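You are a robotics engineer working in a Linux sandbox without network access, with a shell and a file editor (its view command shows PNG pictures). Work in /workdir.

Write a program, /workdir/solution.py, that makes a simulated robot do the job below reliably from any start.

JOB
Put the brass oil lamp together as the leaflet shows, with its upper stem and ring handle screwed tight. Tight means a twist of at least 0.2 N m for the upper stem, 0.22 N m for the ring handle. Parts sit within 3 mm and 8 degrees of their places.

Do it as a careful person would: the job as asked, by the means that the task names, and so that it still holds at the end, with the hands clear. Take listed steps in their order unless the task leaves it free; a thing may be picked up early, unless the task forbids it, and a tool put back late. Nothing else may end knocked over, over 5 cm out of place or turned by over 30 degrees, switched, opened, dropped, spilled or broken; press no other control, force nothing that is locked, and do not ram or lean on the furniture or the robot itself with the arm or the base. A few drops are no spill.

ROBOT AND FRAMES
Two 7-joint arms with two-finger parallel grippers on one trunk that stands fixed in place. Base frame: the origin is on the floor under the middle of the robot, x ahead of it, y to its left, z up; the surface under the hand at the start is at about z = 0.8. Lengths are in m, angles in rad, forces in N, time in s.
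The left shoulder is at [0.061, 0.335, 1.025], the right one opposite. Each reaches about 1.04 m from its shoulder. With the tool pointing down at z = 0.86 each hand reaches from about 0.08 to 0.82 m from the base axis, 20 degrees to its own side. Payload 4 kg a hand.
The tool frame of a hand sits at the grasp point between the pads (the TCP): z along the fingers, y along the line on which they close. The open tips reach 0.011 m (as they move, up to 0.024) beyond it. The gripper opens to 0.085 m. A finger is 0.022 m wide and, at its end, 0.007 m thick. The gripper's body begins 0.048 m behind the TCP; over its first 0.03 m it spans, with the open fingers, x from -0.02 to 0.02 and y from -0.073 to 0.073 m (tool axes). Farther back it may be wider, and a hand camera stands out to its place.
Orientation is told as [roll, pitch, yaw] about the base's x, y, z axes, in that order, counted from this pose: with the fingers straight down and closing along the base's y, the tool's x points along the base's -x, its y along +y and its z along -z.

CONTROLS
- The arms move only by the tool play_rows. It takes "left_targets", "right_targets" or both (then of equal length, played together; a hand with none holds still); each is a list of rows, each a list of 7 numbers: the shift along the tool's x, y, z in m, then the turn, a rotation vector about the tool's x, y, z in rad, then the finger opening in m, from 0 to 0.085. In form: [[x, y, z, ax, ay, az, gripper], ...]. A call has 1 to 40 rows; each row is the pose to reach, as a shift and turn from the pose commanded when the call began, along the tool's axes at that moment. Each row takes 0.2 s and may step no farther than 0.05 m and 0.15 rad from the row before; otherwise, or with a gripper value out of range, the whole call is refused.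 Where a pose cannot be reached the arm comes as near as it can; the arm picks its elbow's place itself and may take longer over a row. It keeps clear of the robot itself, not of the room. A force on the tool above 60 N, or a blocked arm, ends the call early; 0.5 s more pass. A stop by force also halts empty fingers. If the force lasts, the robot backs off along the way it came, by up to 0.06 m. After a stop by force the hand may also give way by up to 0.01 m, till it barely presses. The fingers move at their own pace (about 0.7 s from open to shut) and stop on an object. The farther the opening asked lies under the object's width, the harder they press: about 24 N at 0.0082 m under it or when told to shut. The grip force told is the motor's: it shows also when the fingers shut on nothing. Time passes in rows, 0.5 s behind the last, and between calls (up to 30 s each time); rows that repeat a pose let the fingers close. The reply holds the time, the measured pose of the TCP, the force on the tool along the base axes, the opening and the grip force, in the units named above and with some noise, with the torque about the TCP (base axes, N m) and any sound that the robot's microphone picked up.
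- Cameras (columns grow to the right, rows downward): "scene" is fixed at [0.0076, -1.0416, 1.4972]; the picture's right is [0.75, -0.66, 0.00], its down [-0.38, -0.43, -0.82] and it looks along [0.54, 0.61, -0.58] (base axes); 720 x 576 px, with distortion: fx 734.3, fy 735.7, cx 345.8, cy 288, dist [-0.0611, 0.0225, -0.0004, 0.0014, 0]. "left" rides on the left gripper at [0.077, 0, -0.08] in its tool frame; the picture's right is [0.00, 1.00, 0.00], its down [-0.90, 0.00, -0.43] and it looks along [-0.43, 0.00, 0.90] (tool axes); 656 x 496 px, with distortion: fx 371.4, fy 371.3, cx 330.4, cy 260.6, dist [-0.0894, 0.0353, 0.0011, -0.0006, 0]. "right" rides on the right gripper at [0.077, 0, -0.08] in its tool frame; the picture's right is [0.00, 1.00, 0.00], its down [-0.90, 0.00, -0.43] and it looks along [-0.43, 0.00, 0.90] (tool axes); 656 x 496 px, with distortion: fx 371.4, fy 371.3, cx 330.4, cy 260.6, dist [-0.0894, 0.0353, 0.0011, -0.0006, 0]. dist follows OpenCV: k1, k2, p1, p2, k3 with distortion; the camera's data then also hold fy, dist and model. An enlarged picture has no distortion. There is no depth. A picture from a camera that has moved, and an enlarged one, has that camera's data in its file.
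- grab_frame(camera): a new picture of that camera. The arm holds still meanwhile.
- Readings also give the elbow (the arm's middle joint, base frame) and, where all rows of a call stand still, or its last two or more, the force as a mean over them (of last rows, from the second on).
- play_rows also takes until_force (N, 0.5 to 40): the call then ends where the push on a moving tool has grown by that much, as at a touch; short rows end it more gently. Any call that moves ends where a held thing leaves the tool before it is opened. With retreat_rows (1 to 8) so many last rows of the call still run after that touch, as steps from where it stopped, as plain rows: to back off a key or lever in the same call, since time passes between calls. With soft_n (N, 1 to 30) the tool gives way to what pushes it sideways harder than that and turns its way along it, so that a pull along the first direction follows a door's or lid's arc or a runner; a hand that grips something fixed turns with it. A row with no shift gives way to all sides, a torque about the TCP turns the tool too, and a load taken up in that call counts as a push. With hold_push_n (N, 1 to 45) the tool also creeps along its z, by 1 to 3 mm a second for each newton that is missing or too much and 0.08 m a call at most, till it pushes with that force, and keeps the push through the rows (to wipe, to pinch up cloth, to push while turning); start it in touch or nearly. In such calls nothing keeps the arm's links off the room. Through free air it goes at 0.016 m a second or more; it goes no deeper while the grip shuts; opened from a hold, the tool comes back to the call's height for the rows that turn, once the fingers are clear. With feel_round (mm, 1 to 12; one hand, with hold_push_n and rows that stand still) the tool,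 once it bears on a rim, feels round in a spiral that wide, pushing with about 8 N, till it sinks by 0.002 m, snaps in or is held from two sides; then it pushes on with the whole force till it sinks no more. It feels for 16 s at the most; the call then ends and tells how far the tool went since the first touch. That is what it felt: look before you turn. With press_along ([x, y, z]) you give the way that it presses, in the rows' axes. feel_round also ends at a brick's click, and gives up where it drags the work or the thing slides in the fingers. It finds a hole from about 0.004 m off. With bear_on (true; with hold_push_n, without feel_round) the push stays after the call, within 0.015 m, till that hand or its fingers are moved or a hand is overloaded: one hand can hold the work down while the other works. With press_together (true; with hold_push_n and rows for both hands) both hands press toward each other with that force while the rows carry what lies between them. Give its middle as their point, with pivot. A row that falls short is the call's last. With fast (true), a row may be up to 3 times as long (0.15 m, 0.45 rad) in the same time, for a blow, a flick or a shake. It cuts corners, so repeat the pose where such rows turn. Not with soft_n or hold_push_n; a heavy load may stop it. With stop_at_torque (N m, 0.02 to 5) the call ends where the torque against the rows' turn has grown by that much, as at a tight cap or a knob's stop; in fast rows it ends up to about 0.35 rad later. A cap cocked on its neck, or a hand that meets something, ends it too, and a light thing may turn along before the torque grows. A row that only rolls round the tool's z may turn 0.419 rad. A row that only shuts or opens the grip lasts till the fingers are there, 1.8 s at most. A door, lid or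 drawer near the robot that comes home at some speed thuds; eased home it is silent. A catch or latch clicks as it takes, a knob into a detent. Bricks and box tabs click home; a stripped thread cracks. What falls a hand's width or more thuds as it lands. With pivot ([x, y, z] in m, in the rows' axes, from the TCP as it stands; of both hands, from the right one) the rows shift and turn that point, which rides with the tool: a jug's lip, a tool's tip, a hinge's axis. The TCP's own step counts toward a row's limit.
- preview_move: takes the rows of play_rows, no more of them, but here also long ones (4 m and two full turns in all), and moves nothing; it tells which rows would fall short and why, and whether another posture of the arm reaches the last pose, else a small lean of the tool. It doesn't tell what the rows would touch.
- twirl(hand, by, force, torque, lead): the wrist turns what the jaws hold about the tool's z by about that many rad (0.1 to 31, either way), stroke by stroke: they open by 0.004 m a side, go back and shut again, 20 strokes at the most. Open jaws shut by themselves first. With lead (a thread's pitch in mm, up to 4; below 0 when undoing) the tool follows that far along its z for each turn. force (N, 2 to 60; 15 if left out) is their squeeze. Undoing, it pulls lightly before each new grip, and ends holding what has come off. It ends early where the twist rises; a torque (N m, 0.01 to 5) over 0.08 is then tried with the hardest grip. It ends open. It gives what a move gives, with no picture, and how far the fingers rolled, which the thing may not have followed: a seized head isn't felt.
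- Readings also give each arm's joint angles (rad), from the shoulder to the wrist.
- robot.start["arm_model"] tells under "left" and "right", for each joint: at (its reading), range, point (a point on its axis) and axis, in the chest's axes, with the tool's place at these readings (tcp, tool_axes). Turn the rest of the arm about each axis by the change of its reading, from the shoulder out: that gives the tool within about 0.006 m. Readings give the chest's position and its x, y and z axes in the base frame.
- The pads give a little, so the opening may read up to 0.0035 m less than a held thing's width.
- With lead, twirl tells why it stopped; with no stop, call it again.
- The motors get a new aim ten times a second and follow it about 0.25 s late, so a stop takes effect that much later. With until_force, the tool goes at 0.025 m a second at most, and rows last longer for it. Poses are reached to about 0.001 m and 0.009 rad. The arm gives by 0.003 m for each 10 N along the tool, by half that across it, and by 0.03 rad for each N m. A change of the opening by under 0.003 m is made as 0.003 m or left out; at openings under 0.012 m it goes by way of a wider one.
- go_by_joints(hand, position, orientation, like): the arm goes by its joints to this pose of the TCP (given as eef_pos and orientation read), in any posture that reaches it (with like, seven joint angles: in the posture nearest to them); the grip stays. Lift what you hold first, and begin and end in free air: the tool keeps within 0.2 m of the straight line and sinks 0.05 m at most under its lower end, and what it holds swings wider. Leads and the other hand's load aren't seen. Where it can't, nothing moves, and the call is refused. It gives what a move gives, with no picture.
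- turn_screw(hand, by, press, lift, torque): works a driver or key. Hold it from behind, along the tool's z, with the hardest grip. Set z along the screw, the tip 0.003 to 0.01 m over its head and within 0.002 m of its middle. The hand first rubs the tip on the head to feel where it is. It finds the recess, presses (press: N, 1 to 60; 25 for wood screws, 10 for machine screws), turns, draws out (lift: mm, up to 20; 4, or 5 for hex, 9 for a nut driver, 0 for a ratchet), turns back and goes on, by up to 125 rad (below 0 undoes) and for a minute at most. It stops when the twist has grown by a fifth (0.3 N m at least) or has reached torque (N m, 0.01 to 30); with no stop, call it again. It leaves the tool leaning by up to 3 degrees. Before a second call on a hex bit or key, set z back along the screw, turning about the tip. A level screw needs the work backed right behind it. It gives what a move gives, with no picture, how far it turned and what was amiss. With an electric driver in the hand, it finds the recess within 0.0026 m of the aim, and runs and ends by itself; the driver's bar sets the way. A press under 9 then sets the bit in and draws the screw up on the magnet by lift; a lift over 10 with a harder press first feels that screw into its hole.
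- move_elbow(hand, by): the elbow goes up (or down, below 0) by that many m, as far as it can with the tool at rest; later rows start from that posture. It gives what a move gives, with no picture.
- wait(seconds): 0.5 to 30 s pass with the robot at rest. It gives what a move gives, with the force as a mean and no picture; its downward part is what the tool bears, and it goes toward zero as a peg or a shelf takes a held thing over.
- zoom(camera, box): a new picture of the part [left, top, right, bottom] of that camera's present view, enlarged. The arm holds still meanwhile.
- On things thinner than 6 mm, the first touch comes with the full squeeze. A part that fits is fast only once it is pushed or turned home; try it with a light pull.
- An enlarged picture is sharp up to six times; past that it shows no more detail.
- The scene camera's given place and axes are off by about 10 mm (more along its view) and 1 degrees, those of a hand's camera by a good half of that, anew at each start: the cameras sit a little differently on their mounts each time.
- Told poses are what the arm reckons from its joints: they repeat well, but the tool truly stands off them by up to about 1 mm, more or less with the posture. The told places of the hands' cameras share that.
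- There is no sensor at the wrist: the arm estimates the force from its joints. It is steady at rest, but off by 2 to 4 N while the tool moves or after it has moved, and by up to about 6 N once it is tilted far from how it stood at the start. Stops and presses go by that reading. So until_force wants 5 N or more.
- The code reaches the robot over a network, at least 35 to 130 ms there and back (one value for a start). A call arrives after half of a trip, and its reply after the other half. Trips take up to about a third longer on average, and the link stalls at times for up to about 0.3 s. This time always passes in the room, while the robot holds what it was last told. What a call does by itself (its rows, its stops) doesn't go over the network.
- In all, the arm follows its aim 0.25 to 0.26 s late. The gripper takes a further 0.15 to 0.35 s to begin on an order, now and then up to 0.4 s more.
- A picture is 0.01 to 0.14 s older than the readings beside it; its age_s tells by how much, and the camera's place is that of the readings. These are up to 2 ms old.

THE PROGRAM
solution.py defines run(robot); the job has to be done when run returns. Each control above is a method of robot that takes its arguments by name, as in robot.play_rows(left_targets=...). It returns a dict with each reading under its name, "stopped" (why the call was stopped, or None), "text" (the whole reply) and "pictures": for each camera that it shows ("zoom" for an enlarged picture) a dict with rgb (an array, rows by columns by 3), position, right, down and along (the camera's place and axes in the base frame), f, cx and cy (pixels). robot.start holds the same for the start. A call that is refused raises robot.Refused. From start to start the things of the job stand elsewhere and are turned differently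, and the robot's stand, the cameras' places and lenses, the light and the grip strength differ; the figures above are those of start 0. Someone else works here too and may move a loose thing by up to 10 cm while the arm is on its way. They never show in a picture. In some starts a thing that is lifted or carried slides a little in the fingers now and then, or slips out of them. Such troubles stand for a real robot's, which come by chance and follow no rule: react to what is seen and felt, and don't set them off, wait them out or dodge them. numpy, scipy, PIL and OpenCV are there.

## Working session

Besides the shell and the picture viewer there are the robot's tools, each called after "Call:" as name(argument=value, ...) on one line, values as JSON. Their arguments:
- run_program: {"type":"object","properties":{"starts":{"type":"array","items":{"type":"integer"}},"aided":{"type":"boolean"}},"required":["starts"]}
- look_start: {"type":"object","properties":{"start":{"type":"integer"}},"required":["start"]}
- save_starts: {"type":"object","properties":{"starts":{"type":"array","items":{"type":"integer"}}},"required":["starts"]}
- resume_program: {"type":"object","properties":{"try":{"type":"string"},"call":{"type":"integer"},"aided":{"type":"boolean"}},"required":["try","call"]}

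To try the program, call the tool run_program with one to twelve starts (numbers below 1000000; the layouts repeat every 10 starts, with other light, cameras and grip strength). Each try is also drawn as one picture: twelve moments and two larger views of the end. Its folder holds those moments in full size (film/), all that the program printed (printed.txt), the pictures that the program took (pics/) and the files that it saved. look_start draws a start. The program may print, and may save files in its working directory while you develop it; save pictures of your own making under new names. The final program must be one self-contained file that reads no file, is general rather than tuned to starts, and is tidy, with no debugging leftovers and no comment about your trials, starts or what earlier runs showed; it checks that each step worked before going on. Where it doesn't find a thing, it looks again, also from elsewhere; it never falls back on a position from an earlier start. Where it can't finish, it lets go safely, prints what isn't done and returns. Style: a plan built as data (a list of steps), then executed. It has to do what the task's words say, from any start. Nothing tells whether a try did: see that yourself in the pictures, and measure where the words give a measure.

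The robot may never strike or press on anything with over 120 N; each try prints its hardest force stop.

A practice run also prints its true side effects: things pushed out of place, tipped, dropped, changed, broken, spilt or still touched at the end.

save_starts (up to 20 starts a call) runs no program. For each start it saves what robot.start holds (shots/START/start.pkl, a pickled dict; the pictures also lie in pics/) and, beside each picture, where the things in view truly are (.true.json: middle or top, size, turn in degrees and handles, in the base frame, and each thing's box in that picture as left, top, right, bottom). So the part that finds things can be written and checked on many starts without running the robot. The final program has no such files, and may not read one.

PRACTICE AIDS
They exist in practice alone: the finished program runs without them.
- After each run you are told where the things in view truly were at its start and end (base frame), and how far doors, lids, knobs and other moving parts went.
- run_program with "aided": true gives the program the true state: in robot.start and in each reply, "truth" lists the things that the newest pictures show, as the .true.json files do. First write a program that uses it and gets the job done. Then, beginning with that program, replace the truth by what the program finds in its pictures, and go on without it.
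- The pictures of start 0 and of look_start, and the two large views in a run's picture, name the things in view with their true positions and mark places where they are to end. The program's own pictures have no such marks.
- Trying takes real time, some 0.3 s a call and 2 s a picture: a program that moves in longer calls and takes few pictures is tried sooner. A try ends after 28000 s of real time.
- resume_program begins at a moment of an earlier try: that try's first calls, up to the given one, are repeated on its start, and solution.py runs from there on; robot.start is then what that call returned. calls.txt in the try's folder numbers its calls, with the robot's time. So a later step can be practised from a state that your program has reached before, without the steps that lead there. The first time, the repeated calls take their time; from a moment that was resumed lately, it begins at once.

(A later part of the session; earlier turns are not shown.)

```bash
cd /workdir && ls && wc -l src/*.py && cat build.sh
```

```text
__pycache__
build.sh
dev.py
lg.py
mont.py
pics
runs
shots
solution.py
src
start0
tmp
truths.py
    93 src/a_math.py
    78 src/b_shapes.py
   171 src/c_parts.py
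    62 src/d_view.py
   146 src/e_fit.py
    89 src/f_chain.py
   140 src/g_arm.py
   190 src/h_bench.py
   209 src/i_survey.py
   232 src/j_find.py
   168 src/k_grasp.py
    69 src/l_moves.py
   135 src/m_look.py
   241 src/n_handle.py
    58 src/o_place.py
   175 src/p_steps.py
    62 src/q_run.py
    87 src/x_dev.py
  2405 total
#!/bin/bash
# usage: build.sh            the final program
#        build.sh dev        the same with logging
#        build.sh exp.py     with logging and another run()
#        build.sh RUN CALL   with logging, going on from the saved state of that call
cd /workdir
if [ -z "$1" ]; then cat src/[a-w]_*.py | grep -v '# dev$' > solution.py
elif [ "$1" = dev ]; then cat src/[a-w]_*.py src/x_dev.py > solution.py
elif [ -n "$2" ]; then f=$(ls /workdir/runs/$1/state_$(printf %04d $2)_*.pkl | tail -1); cat src/[a-w]_*.py src/x_dev.py > solution.py
  printf 'def run(robot):\n    robot = Recorder(robot)\n    bench, arms = restore("%s", robot)\n    %s\n    carry_out(bench, arms)\n' $f "${3:-pass}" >> solution.py
else cat src/[a-w]_*.py src/x_dev.py "$@" > solution.py; fi
python3 -m py_compile solution.py && wc -l solution.py
```

```bash
cd /workdir && cat src/a_math.py src/b_shapes.py src/c_parts.py src/d_view.py
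```

```text
"""Puts the brass oil lamp together as its leaflet shows."""
import contextlib
import functools
import itertools
from dataclasses import dataclass, field

import cv2
import numpy as np
from scipy import ndimage, stats
from scipy.sparse import csgraph
from scipy.spatial import ConvexHull, cKDTree
from scipy.spatial.transform import Rotation, Slerp

cv2.setNumThreads(1)

MM = 0.001
DEG = np.pi / 180
EX, EY, UP = np.eye(3)
HANDS = ("left", "right")
SIDE = {"left": 1, "right": -1}


# ---------------------------------------------------------------- poses

def unit(v):
    v = np.asarray(v, float)
    return v / np.maximum(np.linalg.norm(v, axis=-1, keepdims=True), 1e-12)


def ramp(x, zero, one):
    return np.clip((x - zero) / (one - zero), 0, 1)


def rot(vector):
    return Rotation.from_rotvec(vector).as_matrix()


def rotvec(R):
    return Rotation.from_matrix(R).as_rotvec()


def pose(R=np.eye(3), p=(0.0, 0.0, 0.0)):
    """A 4 x 4 pose, or a stack of them."""
    R, p = np.asarray(R), np.asarray(p)
    T = np.zeros(np.broadcast_shapes(R.shape[:-2], p.shape[:-1]) + (4, 4))
    T[..., :3, :3], T[..., :3, 3], T[..., 3, 3] = R, p, 1
    return T


def inv(T):
    R = np.swapaxes(T[..., :3, :3], -1, -2)
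    return pose(R, -(R @ T[..., :3, 3:])[..., 0])


def apply(T, points):
    return np.asarray(points) @ T[:3, :3].T + T[:3, 3]


def shifted(T, by):
    return pose(T[..., :3, :3], T[..., :3, 3] + by)


def spin(angle):
    """A turn about z."""
    return pose(rot(np.multiply.outer(angle, UP)))


def swing(a, b):
    """The shortest rotation that takes direction a to direction b."""
    axis = np.cross(a, b)
    if np.linalg.norm(axis) < 1e-9:
        axis = np.cross(a, (0.6, 0.8, 0.0))
    return rot(unit(axis) * angle_between(a, b))


def angle_between(a, b):
    return np.arccos(np.clip((unit(a) * unit(b)).sum(-1), -1, 1))


def wrap(angle, period=2 * np.pi):
    return (angle + period / 2) % period - period / 2


def heading(T):
    """How far a roughly upright pose is turned about the vertical."""
    return np.arctan2(T[1, 0] - T[0, 1], T[0, 0] + T[1, 1])


def thin_out(points, cell):
    """One point for each cell of a grid."""
    key = np.floor(points / cell).astype(np.int64) @ np.array([1 << 40, 1 << 20, 1])
    return points[np.unique(key, return_index=True)[1]]


# ---------------------------------------------------------------- shapes

def lathe(profile, sides=32, T=np.eye(4), flutes=(0, 0.0)):
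    """Rings of vertices for a closed (radius, height) profile given in mm, counterclockwise."""
    r, z = np.array(profile, float).T[:, :, None] * MM
    a = np.arange(sides) * 2 * np.pi / sides
    r = r * (1 - flutes[1] * np.abs(np.sin(flutes[0] * a / 2)))
    return apply(T, np.stack([r * np.cos(a), r * np.sin(a), z + 0 * a], -1))


def prism(outline, low, high, T=np.eye(4), pocket=None):
    """Rings of vertices for a counterclockwise outline in mm, drawn up from low to high; pocket is (outline, floor)."""
    middle = np.tile(np.mean(outline, 0), (len(outline), 1))
    top = [(pocket[0], high), pocket, (middle, pocket[1])] if pocket else [(middle, high)]
    rings = [np.c_[ring, np.full(len(ring), z)] for ring, z in ((middle, low), (outline, low), (outline, high), *top)]
    return apply(T, np.array(rings) * MM)


def oblong(half_x, half_y, x=0.0, y=0.0):
    return [(x + a * half_x, y + b * half_y) for a, b in ((1, -1), (1, 1), (-1, 1), (-1, -1))]


def tube(a, b, radius):
    """A round bar between two points given in mm."""
    length = np.linalg.norm(np.subtract(b, a))
    T = pose(swing(UP, np.subtract(b, a)), np.array(a) * MM)
    return lathe([(0, 0), (radius, 0), (radius, length), (0, length)], 12, T)


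class Shape:
    """A solid made of lofts: its faces, points along its edges and points over its surface."""

    def __init__(self, *lofts):
        faces, normals, edges = [], [], []
        for V in lofts:
            ahead, above = np.roll(V, -1, 1), np.roll(V, -1, 0)
            quads = np.stack([V, ahead, np.roll(ahead, -1, 0), above], 2)
            N = np.cross(quads[:, :, 2] - V, above - ahead)
            real = np.linalg.norm(N, axis=-1) > 1e-10
            N = unit(N)
            faces.append(quads[real])
            normals.append(N[real])
            for end, axis in ((ahead, 0), (above, 1)):
                keep = real & np.roll(real, 1, axis) & (np.linalg.norm(end - V, axis=-1) > 1e-6)
                edges.append(np.stack([V, end, N, np.roll(N, 1, axis)], 2)[keep])
        self.faces, self.normals = np.concatenate(faces), np.concatenate(normals)
        self.vertices = thin_out(self.faces.reshape(-1, 3), 0.2 * MM)
        self.low, self.high = self.vertices.min(0), self.vertices.max(0)
        self.middle = (self.low + self.high) / 2
        self.radius = np.linalg.norm(self.vertices - self.middle, axis=1).max()
        self._sample_edges(np.concatenate(edges))
        self._clouds = {}

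    def _sample_edges(self, edges):
        a, b = edges[:, 0], edges[:, 1]
        length = np.linalg.norm(b - a, axis=1)
        count = np.ceil(length / np.clip(self.radius / 20, 1 * MM, 2.5 * MM)).astype(int)
        k = np.repeat(np.arange(len(a)), count)
        along = (np.arange(len(k)) - np.repeat(np.cumsum(count) - count, count) + 0.5) / count[k]
        self.edge_at = a[k] + (b - a)[k] * along[:, None]
        self.edge_along, self.edge_length = unit(b - a)[k], (length / count)[k]
        self.edge_normals = edges[k, 2:]
        self.edge_sharp = angle_between(edges[k, 2], edges[k, 3]) > 50 * DEG

    def cloud(self, cell):
        """Points over the surface, about one cell apart."""
        if cell not in self._clouds:
            sides = np.linalg.norm(self.faces - np.roll(self.faces, -1, 1), axis=2)
            counts = np.ceil(np.maximum(sides[:, :2], sides[:, 2:]) / cell * 1.3).astype(int) + 1
            points = []
            for n, m in np.unique(counts, axis=0):
                u, v = (g.ravel() for g in np.meshgrid(np.linspace(0, 1, n), np.linspace(0, 1, m)))
                mix = np.stack([(1 - u) * (1 - v), u * (1 - v), u * v, (1 - u) * v], 1)
                points.append((mix @ self.faces[(counts == (n, m)).all(1)]).reshape(-1, 3))
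            self._clouds[cell] = thin_out(np.concatenate(points), cell)
        return self._clouds[cell]



# ---------------------------------------------------------------- the lamp's parts, in mm, each standing upright

@dataclass(eq=False)
class Kind:
    """A sort of part.

    grips: (width, heading of the closing line in degrees, lowest and highest place that the pads touch).
    turns: how many turns about its axis look alike, 0 for a round part.
    brass: the heights between which it always shows brass.
    """
    name: str
    shape: Shape
    grips: list
    turns: int = 0
    flips: bool = False
    count: int = 1
    brass: tuple = (0, 200)

    @property
    def height(self):
        return self.shape.high[2]


def font_lofts():
    lofts = [lathe([(4.3, 0), (14, 0), (23.6, 5.7), (27.7, 16), (26.6, 24), (25.3, 40), (21.8, 40), (21.8, 6),
                    (7.1, 6), (7.1, 34.3), (4.3, 34.3)])]
    for quarter in spin(np.arange(4) * np.pi / 2):
        lofts += [apply(quarter, loft) for loft in (
            tube((24, 0, 13.9), (42.5, 0, 13.2), 4.7), tube((42.5, 0, 13.2), (55.5, 0, 21), 4.7),
            lathe([(0, 20.9), (5.9, 20.9), (9.1, 25.3), (9.1, 40), (5.3, 40), (5.3, 29), (0, 29)], 20,
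                  pose(p=CUP_RADIUS * EX)))]
    return lofts


def bar_lofts():
    lofts = [lathe([(4.3, 0), (10.4, 0), (10.4, 16), (4.3, 16)])]
    for x in (SLOT_RADIUS / MM, -SLOT_RADIUS / MM):
        lofts += [prism(oblong(21.9, 2.9, np.sign(x) * 30.9), 4.7, 11.3),
                  prism(oblong(5.4, 12.5, x), 0, 16, pocket=(oblong(2.6, 8.6, x), 2.2))]
    return lofts


def ring_lofts():
    around = np.arange(16) * np.pi / 8
    return [lathe([(4, 0), (11, 0), (11, 11.5), (6, 17.9), (0, 17.9), (0, 10), (4, 10)], 24),
            lathe(np.c_[16 + 3.2 * np.cos(around), 3.2 * np.sin(around)], 32, pose(rot(EX * np.pi / 2), UP * 34.7 * MM))]


def shade_lofts():
    half = [(8.1, 13.8), (23.6, 28), (26.8, 49.1), (20.4, 65.6)]
    on_edge = pose(np.array([[0.0, 0, 1], [1, 0, 0], [0, 1, 0]]))
    return [prism(half + [(0, 73.3)] + [(-y, z) for y, z in half[::-1]], -1, 1, on_edge),
            prism(oblong(7.7, 6.9, 0, 6.9), -2, 2, on_edge)]


CUP_RADIUS, SLOT_RADIUS = 58 * MM, 58 * MM

FOOT = Kind("lamp foot", Shape(lathe(
    [(0, 0), (64.6, 0), (64.8, 3.8), (64.1, 6.2), (52, 13.1), (23, 20), (15.7, 23.7), (16.1, 26.1), (16.3, 27.7),
     (3.6, 27.7), (3.6, 171), (3, 172), (0, 172)], 48)), [(7.8, 0, 125, 145)])
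BALUSTER = Kind("baluster", Shape(lathe(
    [(4.4, 0), (13.8, 0), (14, 3.9), (9.1, 7), (14.7, 14.5), (14.8, 17.6), (9.6, 31.7), (12.9, 33.8), (13.1, 38),
     (4.4, 38)])), [(32.5, 0, 13, 19)])
PAN = Kind("drip pan", Shape(lathe(
    [(4.4, 0), (30, 0), (53.7, 7.6), (54.1, 8.3), (52.8, 8.1), (30, 2), (12.1, 2), (12.1, 15.8), (4.4, 15.8)], 48)),
    [(24.2, 0, 7, 16)])
BEAD = Kind("brass bead", Shape(lathe([(4.4, 0), (9, 0), (13.3, 5.1), (13.3, 12.9), (9, 18), (4.4, 18)])),
            [(27, 0, 6, 12)], flips=True)
FONT = Kind("oil font", Shape(*font_lofts()), [(55.4, 45, 15, 24)], turns=4)
WICK = Kind("wick holder", Shape(lathe(
    [(0, 0), (3.5, 0), (4.7, 2), (4.7, 12), (7.8, 12), (7.8, 26.2), (3.2, 28.6), (3.2, 34), (2, 36), (0, 36)], 24)),
    [(15.8, 0, 13, 25)], count=4, brass=(0, 28))
LID = Kind("font lid", Shape(lathe([(4.4, 0), (25.8, 0), (26, 2.8), (20.2, 7.7), (10, 10), (10, 20), (4.4, 20)])),
           [(20, 0, 12, 20)])
STEM = Kind("upper stem", Shape(lathe(
    [(4, 0), (13.1, 0), (13.1, 16.4), (7.1, 20.3), (10.4, 28), (6.8, 34.3), (11.9, 37.4), (11.9, 40.3), (3.8, 40.3),
     (3.8, 74.5), (3.3, 76), (0, 76), (0, 12), (4, 12)], 24)), [(26.2, 0, 7, 16), (7.6, 0, 48, 62)])
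BAR = Kind("shade bar", Shape(*bar_lofts()), [(20.8, 90, 4, 15)], turns=2)
COLLAR = Kind("fluted collar", Shape(
    lathe([(4.8, 1.6), (9, 1.6), (14.5, 5.8), (14.5, 11), (13.7, 12), (4.8, 12)], 32, flutes=(8, 0.107)),
    lathe([(4.4, 1), (5.4, 0), (9.4, 0), (9.4, 1.6), (4.4, 1.6)])), [(27, 22.5, 5.5, 11.5), (29, 0, 5.5, 11.5)], turns=8)
RING = Kind("ring handle", Shape(*ring_lofts()), [(22, 90, 3, 11), (22, 0, 2, 10), (6.4, 90, 46, 53)], turns=2)
SHADE = Kind("lamp shade", Shape(*shade_lofts()), [(2, 0, 50, 62)], turns=2, count=2, brass=(13, 74))
KINDS = (FOOT, FONT, PAN, BAR, SHADE, LID, STEM, RING, BALUSTER, BEAD, COLLAR, WICK)


@dataclass(eq=False)
class Thing:
    """One part: its pose, the part that bears it once it is mounted, and whether it has gone astray."""
    kind: Kind
    T: np.ndarray
    host: "Thing" = None
    lost: bool = False

    @property
    def body(self):
        return self.kind.shape, self.T

    @property
    def middle(self):
        return apply(self.T, self.kind.shape.middle)

    @property
    def corners(self):
        return apply(self.T, self.kind.shape.vertices)


# ---------------------------------------------------------------- the gripper, in its tool frame

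CAMERA = pose(rot(rotvec(np.array([[0, -0.9026, -0.4305], [1, 0, 0], [0, -0.4305, 0.9026]]))), (0.077, 0.0, -0.081))
WIDE_OPEN = 0.085


def fingertip(gap):
    """How far beyond the TCP the fingers reach."""
    return np.sqrt(0.05706 ** 2 - (0.0375 - (WIDE_OPEN - gap) / 2) ** 2) - 0.032


def gripper_boxes(gap):
    """Lower and upper corners of boxes that hold the half of the hand at positive y."""
    tip, y = fingertip(gap) / MM, gap / 2 / MM
    boxes = [((-11, y, tip - 38), (11, y + 7.5, tip)),
             ((-8, y, tip - 38), (8, y + 13.5, tip - 12)),
             ((-14, y + 1, tip - 58), (14, y + 32, tip - 36)),
             ((-20, min(y + 1, 7 + y / 3), -48), (20, y + 22, tip - 42)),
             ((-21, -75, -82), (21, 75, -47)),
             ((-54, -30, -122), (0, 30, -78)),
             ((0, -25, -120), (97, 25, -77)),
             ((0, -50, -165), (93, 50, -130)),
             ((-46, -46, -330), (46, 46, -82))]
    return np.moveaxis(np.array(boxes, np.float32), 1, 0) * MM


@functools.cache
def finger_shape(gap_mm, boxes=3):
    """The fingers, or with more of the boxes the whole hand."""
    low, high = gripper_boxes(gap_mm * MM)[:, :boxes] / MM
    return Shape(*[prism(oblong((b[0] - a[0]) / 2 + 1.5, (b[1] - a[1]) / 2 + 0.7, 0, side * (a[1] + b[1]) / 2), a[2], b[2] + 1.5)
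                   for a, b in zip(low, high) for side in (1, -1)])


def fingers_in(view):
    """The fingers that stand in a hand camera's own picture."""
    return [(finger_shape(round(view.gap / MM)), view.tool)]


def hand_room(tools, gap, points, most=30 * MM):
    """For each tool pose, how far the hand stays from the nearest of these points; below zero if it is inside."""
    low, high = gripper_boxes(gap)
    room = np.full(len(tools), most)
    points = points.astype(np.float32)
    for first in range(0, len(tools), 40):
        T = tools[first:first + 40].astype(np.float32)
        local = (points - T[:, None, :3, 3]) @ T[:, :3, :3]
        local[..., 1] = np.abs(local[..., 1])
        k, n = np.nonzero(((local > low.min(0) - most) & (local < high.max(0) + most)).all(-1))
        out = np.maximum(low - local[k, n, None], local[k, n, None] - high)
        distance = np.sqrt((np.maximum(out, 0) ** 2).sum(-1)) + np.minimum(out.max(-1), 0)
        np.minimum.at(room, first + k, distance.min(-1, initial=most))
    return room


@functools.lru_cache(64)
def hand_corners(gap):
    """Corners and edge middles of the hand's boxes."""
    low, high = gripper_boxes(gap)
    mix = np.array(list(itertools.product((0, 1), (0, 1), (0, 0.5, 1))))
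    half = (low[:, None] + (high - low)[:, None] * mix).reshape(-1, 3)
    return np.concatenate([half, half * (1, -1, 1)])

# ---------------------------------------------------------------- pictures

class View:
    """One picture without distortion, with the place of its camera."""

    def __init__(self, picture, hand, gap, told_tool):
        self.hand, self.gap, self.told_tool = hand, gap, told_tool
        self.K = np.array([[picture["f"], 0, picture["cx"]],
                           [0, picture.get("fy", picture["f"]), picture["cy"]], [0, 0, 1]])
        self.rgb = np.ascontiguousarray(picture["rgb"])
        if "dist" in picture:
            self.rgb = cv2.undistort(self.rgb, self.K, np.array(picture["dist"]))
        axes = np.stack([picture["right"], picture["down"], picture["along"]], 1)
        self.T = self.told = pose(rot(rotvec(axes)), picture["position"])
        self.tool, self.gain = told_tool, np.ones(3, np.float32)
        self.size = np.array(self.rgb.shape[1::-1])

    @property
    def eye(self):
        return self.T[:3, 3]

    def project(self, points):
        x = (points - self.eye) @ (self.T[:3, :3] @ self.K.T)
        return x[..., :2] / np.maximum(x[..., 2:], 1e-3), x[..., 2]

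    def rays(self, uv):
        """Directions in the camera's axes, of depth one."""
        return np.concatenate([uv, np.ones(uv.shape[:-1] + (1,))], -1) @ np.linalg.inv(self.K).T

    def inside(self, uv, border=2):
        return ((uv >= border) & (uv < self.size - border)).all(-1)

    def onto_plane(self, image, origin, cell, shape):
        """An image of this view as it falls on a level grid; rows run along x, columns along y."""
        grid = np.array([[0, cell, origin[0]], [cell, 0, origin[1]], [0, 0, origin[2]], [0, 0, 1]])
        return cv2.warpPerspective(image, self.K @ inv(self.T)[:3] @ grid, shape[::-1],
                                   flags=cv2.INTER_LINEAR | cv2.WARP_INVERSE_MAP)

    def layers(self):
        """Lightness, two hues and how much like brass each pixel looks."""
        smooth = cv2.GaussianBlur(self.rgb.astype(np.float32), (0, 0), 0.8)
        r, g, b = np.moveaxis(np.log(smooth * self.gain + 12), 2, 0)
        warm, yellow = r - g, g - b
        glint, dark = ramp(smooth[..., 0], 233, 250), ramp(g, 4.6, 3.9)
        printed = ramp(g, 4.6, 4.85) * ramp(warm - 0.1 * yellow, 0.13, 0.07) * (1 - glint)
        brass = ramp(yellow + 0.14 * dark, 0.3, 0.46) * ramp(warm + 0.06 * dark, -0.06, 0.0)
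        brass *= ramp(warm - 0.5 * yellow, 0.26, 0.14) * (1 - printed)
        return np.dstack([g, warm, yellow, brass]).astype(np.float32)

    def brass(self):
        """Two bytes a pixel: how much like brass or a glint on brass it looks, and whether it shows the scene."""
        light, brass = self.layers[..., 0], self.layers[..., 3]
        wide = np.ones((int(self.K[0, 0] / 34) | 1,) * 2)
        glints = np.maximum(cv2.morphologyEx(brass, cv2.MORPH_CLOSE, wide) * ramp(light, 4.9, 5.1), 0.6 * (self.rgb[..., 1] > 247))
        self.forget()
        return (np.dstack([np.maximum(brass, glints), np.ones_like(brass)]) * unhidden(self)[..., None] * 255).astype(np.uint8)

    def forget(self):
        self.__dict__.pop("layers", None)
```

```bash
cd /workdir && cat src/e_fit.py src/f_chain.py src/g_arm.py
```

```text
# ---------------------------------------------------------------- fitting shapes to pictures

def first_hit(view, uv, bodies):
    """The depth at which the rays through these pixels first meet a (shape, pose) of the list."""
    depth = np.full(len(uv), np.inf)
    if not len(uv):
        return depth
    rays, low, high = view.rays(uv), uv.min(0), uv.max(0)
    for shape, T in bodies:
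        C = inv(view.T) @ T
        x = apply(C, shape.middle)
        if x[2] > 2 * shape.radius:
            centre, reach = (view.K @ x)[:2] / x[2], 1.6 * view.K[0, 0] * shape.radius / (x[2] - shape.radius)
            if (centre + reach < low).any() or (centre - reach > high).any():
                continue
        normals = shape.normals @ C[:3, :3].T
        offset = (normals * apply(C, shape.faces[:, 0])).sum(1)
        faces = apply(C, shape.faces[offset < 0].reshape(-1, 3)).reshape(-1, 4, 3)
        normals, offset = normals[offset < 0], offset[offset < 0]
        walls = np.cross(faces, np.roll(faces, -1, 1)).astype(np.float32)
        flat = rays.astype(np.float32)
        within = flat @ walls[:, 0].T <= 0
        for k in (1, 2, 3):
            within &= flat @ walls[:, k].T <= 0
        ray, face = np.nonzero(within)
        np.minimum.at(depth, ray, offset[face] / np.minimum((rays[ray] * normals[face]).sum(1), -1e-9))
    return depth


def visible_edges(view, shape, T, others, most=260):
    """Points on the outline and sharp edges of a shape that a view shows.

    Gives their places, outward directions in the picture, the lengths they stand for and
    whether each lies on the outline against the background.
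    """
    sight = unit(shape.edge_at - apply(inv(T), view.eye))
    facing = (shape.edge_normals * sight[:, None]).sum(2)
    contour = facing[:, 0] * facing[:, 1] < 0
    k = np.nonzero(contour | (shape.edge_sharp & (facing.max(1) < 0)))[0]
    k = k[view.inside(view.project(apply(T, shape.edge_at[k]))[0], 4)]
    share = max(1.0, len(k) / (2 * most))
    k = k[(np.arange(int(len(k) / share)) * share).astype(int)]
    at = apply(T, shape.edge_at[k])
    across = np.cross(shape.edge_along[k], sight[k])
    length = shape.edge_length[k] * np.linalg.norm(across, axis=1) * share
    across = unit(across) * np.where((across * shape.edge_normals[k].sum(1)).sum(1) < 0, -1, 1)[:, None]
    uv, depth = view.project(at)
    tangent = unit(view.project(at + MM * shape.edge_along[k] @ T[:3, :3].T)[0] - uv)
    normal = tangent[:, ::-1] * (1, -1)
    normal *= np.where((normal * (view.project(at + MM * across @ T[:3, :3].T)[0] - uv)).sum(1) < 0, -1, 1)[:, None]
    pixel = (view.K[0, 0] / depth)[:, None]
    own = first_hit(view, uv + normal * pixel * 0.15 * MM, [(shape, T)])
    keep = own > depth - 0.8 * MM
    outline = contour[k] & np.isinf(own)
    if others and keep.any():
        beside = np.concatenate([(uv + normal * pixel * side * MM)[keep] for side in (-0.7, 0.7)])
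        keep[keep] = first_hit(view, beside, others).reshape(2, -1).min(0) > depth[keep] - 1 * MM
    return at[keep], normal[keep], length[keep], outline[keep]


def find_edges(view, at, normal, outline, reach):
    """How far along its normal (m) the picture shows each edge point, and how clearly."""
    uv, depth = view.project(at)
    pixel = view.K[0, 0] / depth
    step = np.maximum(reach * pixel / 12, 0.5)
    index = np.arange(-16, 17)
    line = uv[:, None] + normal[:, None] * (step[:, None] * index)[..., None]
    aside = (normal[:, ::-1] * (1, -1) * np.clip(0.3 * MM * pixel, 0.7, 2.5)[:, None])[:, None]
    profile = sum(cv2.remap(view.layers, (line + side * aside).astype(np.float32), None, cv2.INTER_LINEAR,
                            borderMode=cv2.BORDER_REPLICATE) for side in (-1, 0, 1)) / 3
    wide = (step < 0.8)[:, None, None]
    slope = np.where(wide, profile[:, 6:-2] - profile[:, 2:-6], profile[:, 5:-3] - profile[:, 3:-5])
    contrast = np.sqrt((slope[..., :3] ** 2) @ np.float32([1, 3, 3]))
    total = np.cumsum(profile[..., 3], 1) - profile[..., 3] / 2
    drop = (2 * total[:, 4:-4] - total[:, :-8] - total[:, 8:]) / 4
    strength = contrast / (contrast + 0.35) * np.where(outline[:, None], 0.45 + 0.9 * np.maximum(drop, -0.3), 0.6)
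    offset = index[4:-4] * (step / pixel)[:, None]
    best = (strength * np.exp(-0.5 * (offset / reach) ** 2))[:, 1:-1].argmax(1) + 1
    rows = np.arange(len(at))
    for _ in range(2):
        best = np.clip(best + contrast[rows[:, None], best[:, None] + (-1, 0, 1)].argmax(1) - 1, 1, 23)
    a, b, c = (contrast[rows, best + d] for d in (-1, 0, 1))
    fine = np.clip((a - c) / np.minimum(2 * (a - 2 * b + c), -1e-6), -0.5, 0.5)
    return offset[rows, best] + fine * step / pixel, strength[rows, best]


@dataclass
class Guess:
    """Where a shape is thought to be, and how far that may be off along and about the axes of a frame.

    A fit moves it, and notes for each view how long its visible edges are and how much of them the picture bears out.
    """
    shape: Shape
    T: np.ndarray
    slack: tuple
    frame: np.ndarray = None
    shown: np.ndarray = None
    borne: np.ndarray = None

    @property
    def support(self):
        return self.borne.sum() / max(self.shown.sum(), 1e-9)

    @property
    def clear(self):
        """Whether the pictures together, or one of them alone, bear the guess out."""
        return (self.borne.sum() > 0.4 * self.shown.sum() + 2 * MM) or (self.borne > 0.45 * self.shown + 5 * MM).any()


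def fit(guesses, views, others=(), reaches=(4, 2.5, 1.5, 0.8), drifts=0.0):
    """Moves the guesses till their edges lie on those in the views; drifts tells how far each camera may be off."""
    frames = [pose(p=apply(guess.T, guess.shape.middle)) if guess.frame is None else guess.frame for guess in guesses]
    starts = [guess.T for guess in guesses]
    drifts = np.repeat(np.broadcast_to(drifts, len(views)), 3)
    prior = np.maximum(np.r_[np.ravel([guess.slack for guess in guesses]), drifts], 1e-6) ** -2
    state = np.zeros(len(prior))
    own, offsets = state[:6 * len(guesses)].reshape(-1, 6), state[6 * len(guesses):].reshape(-1, 3)
    for reach in reaches:
        found = [np.empty((0, 5 + len(state)))]
        for (n, guess), (k, view) in itertools.product(enumerate(guesses), enumerate(views)):
            about = [*others, *((other.shape, other.T) for other in guesses if other is not guess)]
            about = [(shape, shifted(T, offsets[k])) for shape, T in about] + fingers_in(view)
            at, normal, length, outline = visible_edges(view, guess.shape, shifted(guess.T, offsets[k]), about)
            if len(at) >= 3:
                uv, depth = view.project(at)
                push = np.c_[normal, -(normal * view.rays(uv)[:, :2]).sum(1)] @ view.T[:3, :3].T
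                local, J = push @ frames[n][:3, :3], np.zeros((len(at), len(state)))
                J[:, 6 * n:6 * n + 6] = np.c_[local, np.cross(apply(inv(frames[n]), at) - own[n, :3], local)]
                J[:, own.size + 3 * k:own.size + 3 * k + 3] = push
                found.append(np.c_[(*find_edges(view, at, normal, outline, reach * MM), length * np.where(outline, 1.0, 0.6),
                                    depth / view.K[0, 0], np.full(len(at), n * len(views) + k), J)])
        (gap, strength, length, size, pair), J = np.concatenate(found)[:, :5].T, np.concatenate(found)[:, 5:]
        sharp, move = np.maximum(0.15 * MM, 0.45 * size), np.zeros(len(state))
        for tolerance in (0.6, 0.4, 0.25, 0.2, 0.2):
            scale = np.maximum(sharp, tolerance * reach * MM)
            w = np.maximum(strength, 0) * length / (3 * MM) / (scale ** 2 + (gap - J @ move) ** 2) ** 2 * scale ** 2
            move = np.linalg.solve(J.T @ (J * w[:, None]) + np.diag(prior), J.T @ (w * gap) - prior * state)
        offsets += move[own.size:].reshape(-1, 3)
        close = np.exp(-0.5 * ((gap - J @ move) / (2 * sharp)) ** 2) * ramp(strength, 0.05, 0.25)
        shown, borne = (np.bincount(pair.astype(int), length * share, len(guesses) * len(views)).reshape(len(guesses), -1)
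                        for share in (1.0, close))
        for n, (guess, step) in enumerate(zip(guesses, move[:own.size].reshape(-1, 6))):
            own[n] = np.r_[own[n, :3] + step[:3], rotvec(rot(step[3:]) @ rot(own[n, 3:]))]
            guess.T = frames[n] @ pose(rot(own[n, 3:]), own[n, :3]) @ inv(frames[n]) @ starts[n]
            guess.shown, guess.borne = shown[n], borne[n]


# ---------------------------------------------------------------- an arm's kinematics

def euler_zyz(R):
    """Both sets of z-y-z angles of rotations, along a new next to last axis."""
    a, c = np.arctan2(R[..., 1, 2], R[..., 0, 2]), np.arctan2(R[..., 2, 1], -R[..., 2, 0])
    b = np.arccos(np.clip(R[..., 2, 2], -1, 1))
    return np.stack([np.stack([a, b, c], -1), np.stack([a + np.pi, -b, c + np.pi], -1)], -2)


class Chain:
    """Seven joints: a shoulder and a wrist of three each, with an elbow between."""
    SWIVELS = np.linspace(-0.6, 1.2, 7)

    def __init__(self, model, chest, side):
        T = np.eye(4)
        axes, points = [], []
        for axis, point, angle in zip(unit(model["axis"]), np.array(model["point"]), model["at"]):
            axes.append(T[:3, :3] @ axis)
            points.append(apply(T, point))
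            T = T @ pose(p=point) @ pose(rot(-angle * axis)) @ pose(p=-point)
        self.home = T @ pose(rot(rotvec(np.array(model["tool_axes"]).T)), model["tcp"])
        self.axes, self.points, self.chest, self.side = np.array(axes), np.array(points), chest, side
        self.limit = np.array(model["range"])
        self.upper, self.fore, self.hand = np.diff([*self.points[[1, 3, 5], 2], self.home[2, 3]])
        self.shoulder = np.array([*self.points[0, :2], self.points[1, 2]])

    def forward(self, q):
        """Tool poses, joint axes and points on them for a stack of postures."""
        R, t = np.tile(self.chest[:3, :3], (len(q), 1, 1)), np.tile(self.chest[:3, 3], (len(q), 1))
        turns = rot((q[..., None] * self.axes).reshape(-1, 3)).reshape(-1, 7, 3, 3)
        axes, points = np.empty((2, len(q), 7, 3))
        for j in range(7):
            axes[:, j], points[:, j] = R @ self.axes[j], R @ self.points[j] + t
            R = R @ turns[:, j]
            t = points[:, j] - R @ self.points[j]
        return pose(R, t) @ self.home, axes, points

    def strain(self, q):
        """How awkward postures are; endless beyond the joints' ranges."""
        spare = np.minimum(q - self.limit[:, 0], self.limit[:, 1] - q)
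        cost = (ramp(spare, 0.7, 0.1) ** 2).sum(-1) + 0.4 * ramp(np.abs(q[..., 5]), 0.4, 0.1)
        cost += 0.03 * (q[..., [0, 2, 4, 6]] ** 2).sum(-1)
        return np.where((spare > (0.1, 0.1, 0.1, 0.22, 0.1, 0.1, 0.1)).all(-1), cost, np.inf)

    def postures(self, tools):
        """For each tool pose, postures that reach it to a few mm, and how awkward each is."""
        T = inv(self.chest) @ tools
        wrist = T[:, :3, 3] - self.hand * T[:, :3, 2] - self.shoulder
        along = unit(wrist)[:, None]
        bend = np.arccos(np.clip(((wrist ** 2).sum(1) - self.upper ** 2 - self.fore ** 2) / (2 * self.upper * self.fore), -1, 1))
        lift = np.arctan2(self.fore * np.sin(bend), self.upper + self.fore * np.cos(bend))[:, None, None]
        above = unit(UP - along * along[..., 2:])
        out = np.cos(self.SWIVELS)[:, None] * above + np.sin(self.SWIVELS)[:, None] * self.side * np.cross(above, along)
        z, y = np.cos(lift) * along + np.sin(lift) * out, np.cross(out, along)
        upper = np.stack([np.cross(y, z), y, z], -1)
        fore = upper @ rot(np.outer(bend, EY))[:, None]
        q = np.empty((len(T), len(self.SWIVELS), 2, 2, 7))
        q[..., :3], q[..., 3] = euler_zyz(upper)[:, :, :, None], bend[:, None, None, None]
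        q[..., 4:] = euler_zyz(np.swapaxes(fore, -1, -2) @ (T[:, :3, :3] @ self.home[:3, :3].T)[:, None])[:, :, None]
        q = wrap(q * np.sign(self.axes.sum(1)))
        cost = self.strain(q) + 0.35 * (self.SWIVELS[:, None, None] - 0.3) ** 2
        return q.reshape(len(T), -1, 7), cost.reshape(len(T), -1)

    def follow(self, q, tools):
        """The postures that take the tool through these poses with least motion, or None if it falls short."""
        path = []
        for goal in tools:
            for _ in range(14):
                (T,), (axes,), (points,) = self.forward(q[None])
                error = np.r_[goal[:3, 3] - T[:3, 3], 0.3 * rotvec(goal[:3, :3] @ T[:3, :3].T)]
                if np.linalg.norm(error) < 0.3 * MM:
                    break
                J = np.c_[np.cross(axes, T[:3, 3] - points), 0.3 * axes].T
                step = J.T @ np.linalg.solve(J @ J.T + 5e-5 * np.eye(6), error)
                q = q + step * min(1, 0.3 / np.abs(step).max())
            else:
                return None
            if (q < self.limit[:, 0] + 0.04).any() or (q > self.limit[:, 1] - 0.04).any():
                return None
            path.append(q)

    def spine(self, q):
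        """Points along the upper arm and the forearm for a stack of postures."""
        shoulder, elbow, wrist = np.moveaxis(self.forward(q)[2][:, [1, 3, 5], None], 1, 0)
        share = np.linspace(0, 1, 8)[:, None]
        return np.concatenate([shoulder + (elbow - shoulder) * share[3:], elbow + (wrist - elbow) * share[1:]], 1)


# ---------------------------------------------------------------- one arm of the robot

class Trouble(Exception):
    """A move or a check went wrong."""


class Refusal(Trouble):
    """The robot would not do as it was told, and has not moved."""


TOOL_DOWN = np.diag([-1.0, 1.0, -1.0])


def tool_pose(p, yaw, tilt):
    """The tool leaning toward the heading yaw by tilt, with its camera on the upper side."""
    R = spin(np.add(yaw, np.pi))[..., :3, :3] @ TOOL_DOWN @ rot(np.multiply.outer(tilt, EY))
    return pose(R, p)


def between(A, B, step, turn=0.12):
    """Evenly spaced poses on the straight way from A to B, without A."""
    shift, twist = B[:3, 3] - A[:3, 3], rotvec(B[:3, :3] @ A[:3, :3].T)
    count = int(max(1, np.ceil(np.linalg.norm(shift) / step), np.ceil(np.linalg.norm(twist) / turn)))
    share = np.arange(1, count + 1)[:, None] / count
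    return pose(rot(share * twist) @ A[:3, :3], A[:3, 3] + share * shift)


class Arm:
    def __init__(self, robot, hand, readings):
        self.robot, self.hand, self.readings = robot, hand, readings
        chest = pose(np.array(readings["chest axes"]).T, readings["chest position"])
        self.chain = Chain(readings["arm_model"][hand], chest, SIDE[hand])
        self.lens = {key: readings["pictures"][hand][key] for key in ("f", "cx", "cy", "dist")}
        self.mount, self.camera_offset, self.offset = np.eye(4), np.zeros(3), np.zeros(3)
        self.grip, self.gain = WIDE_OPEN, np.ones(3, np.float32)
        self.load = self.hold = self.origin = self.stance = self.other = self.rest = None

    def read(self, name):
        return np.array(self.readings[f"{self.hand}_{name}"])

    @property
    def told(self):
        return pose(Rotation.from_euler("xyz", self.read("orientation")).as_matrix() @ TOOL_DOWN, self.read("eef_pos"))

    @property
    def T(self):
        return shifted(self.told, self.offset)

    @property
    def q(self):
        return self.read("joint angles")

    @property
    def gap(self):
        return float(self.read("finger_gap"))

    @property
    def body(self):
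        return finger_shape(round(self.gap / MM), None), self.T

    @property
    def roll_left(self):
        """How far the last joint can still roll the tool clockwise."""
        return self.chain.limit[6, 1] - self.q[6] * np.sign(self.chain.axes[6] @ self.chain.home[:3, 2])

    def call(self, control, **arguments):
        """Uses a control, and checks that nothing has stopped it but what was asked to."""
        try:
            reply = getattr(self.robot, control)(**arguments)
        except self.robot.Refused as refusal:
            raise Refusal(f"{control} was refused: {refusal}") from None
        self.readings.update({key: value for key, value in reply.items() if key != "pictures"})
        stopped, thing = reply.get("stopped") or "", self.load
        if thing:
            thing.T = self.T @ self.hold
            if "left the tool" in stopped or (self.gap < 2 * MM and thing.kind is not SHADE):
                self.load, thing.lost = None, True
                raise Trouble(f"the {thing.kind.name} slipped out of the fingers")
        if stopped and not {"until_force", "stop_at_torque", "feel_round"} & set(arguments):
            raise Trouble(f"the {self.hand} arm was stopped: {stopped}")
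        return reply

    def play(self, steps, **options):
        """Plays rows of shifts and turns; tells whether they ended early."""
        rows = np.c_[steps, np.full(len(steps), self.grip)].tolist()
        return bool(self.call("play_rows", **{f"{self.hand}_targets": rows}, **options)["stopped"])

    def rows(self, tools, **options):
        """Takes the tool through these poses; tells whether a touch stopped it."""
        for first in range(0, len(tools), 40):
            D = inv(tools[first - 1] if first else self.T) @ tools[first:first + 40]
            if self.play(np.c_[D[:, :3, 3], rotvec(D[:, :3, :3])], **options):
                return True
        if np.linalg.norm((tools[-1] - self.T)[:3, 3]) > 12 * MM:
            raise Trouble(f"the {self.hand} arm fell short")
        return False

    def line(self, goal, step=0.02, **options):
        return self.rows(between(self.T, goal, step), **options)

    def roll(self, by, step, lead=0.0, **options):
        """Turns the tool about its own axis, advancing by lead for each turn; tells whether a twist stopped it."""
        angles = np.linspace(0, by, 1 + int(np.ceil(abs(by) / step)))[1:]
        return self.play(np.outer(angles, (0, 0, lead / (2 * np.pi), 0, 0, 1)), **options)

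    def fingers(self, opening):
        opening = float(np.clip(opening, 0, WIDE_OPEN))
        if opening != self.grip:
            self.grip = opening
            self.play(np.zeros((1, 6)))

    def swing_to(self, q):
        """Goes by the joints to this posture."""
        T = self.chain.forward(q[None])[0][0]
        angles = Rotation.from_matrix(T[:3, :3] @ TOOL_DOWN).as_euler("xyz")
        self.call("go_by_joints", hand=self.hand, position=T[:3, 3].tolist(), orientation=angles.tolist(), like=q.tolist())

    def correct(self, view):
        view.T = shifted(view.told @ self.mount, self.camera_offset + self.offset)
        view.tool, view.gain = shifted(view.told_tool, self.offset), self.gain
        return view

    def frame(self):
        picture = self.call("grab_frame", camera=self.hand)["pictures"][self.hand]
        return self.correct(View(picture, self.hand, self.gap, self.told))

    def zoom(self, centre, radius):
        """An enlarged picture of the ball about centre."""
        lens, size = self.lens, np.array([656, 496])
        x = apply(inv(self.T @ CAMERA @ self.mount), centre)
        uv = x[:2] / max(x[2], 0.03)
        spread = min(uv @ uv, 1.5)
        uv = uv * (1 + lens["dist"][0] * spread + lens["dist"][1] * spread ** 2) * lens["f"] + (lens["cx"], lens["cy"])
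        half = np.clip(lens["f"] * radius / max(x[2], 0.03), 41, 248) * size / size[1]
        uv = np.clip(uv, half, size - half)
        box = np.r_[uv - half, uv + half].round().astype(int).tolist()
        picture = self.call("zoom", camera=self.hand, box=box)["pictures"]["zoom"]
        return self.correct(View(picture, self.hand, self.gap, self.told))
```

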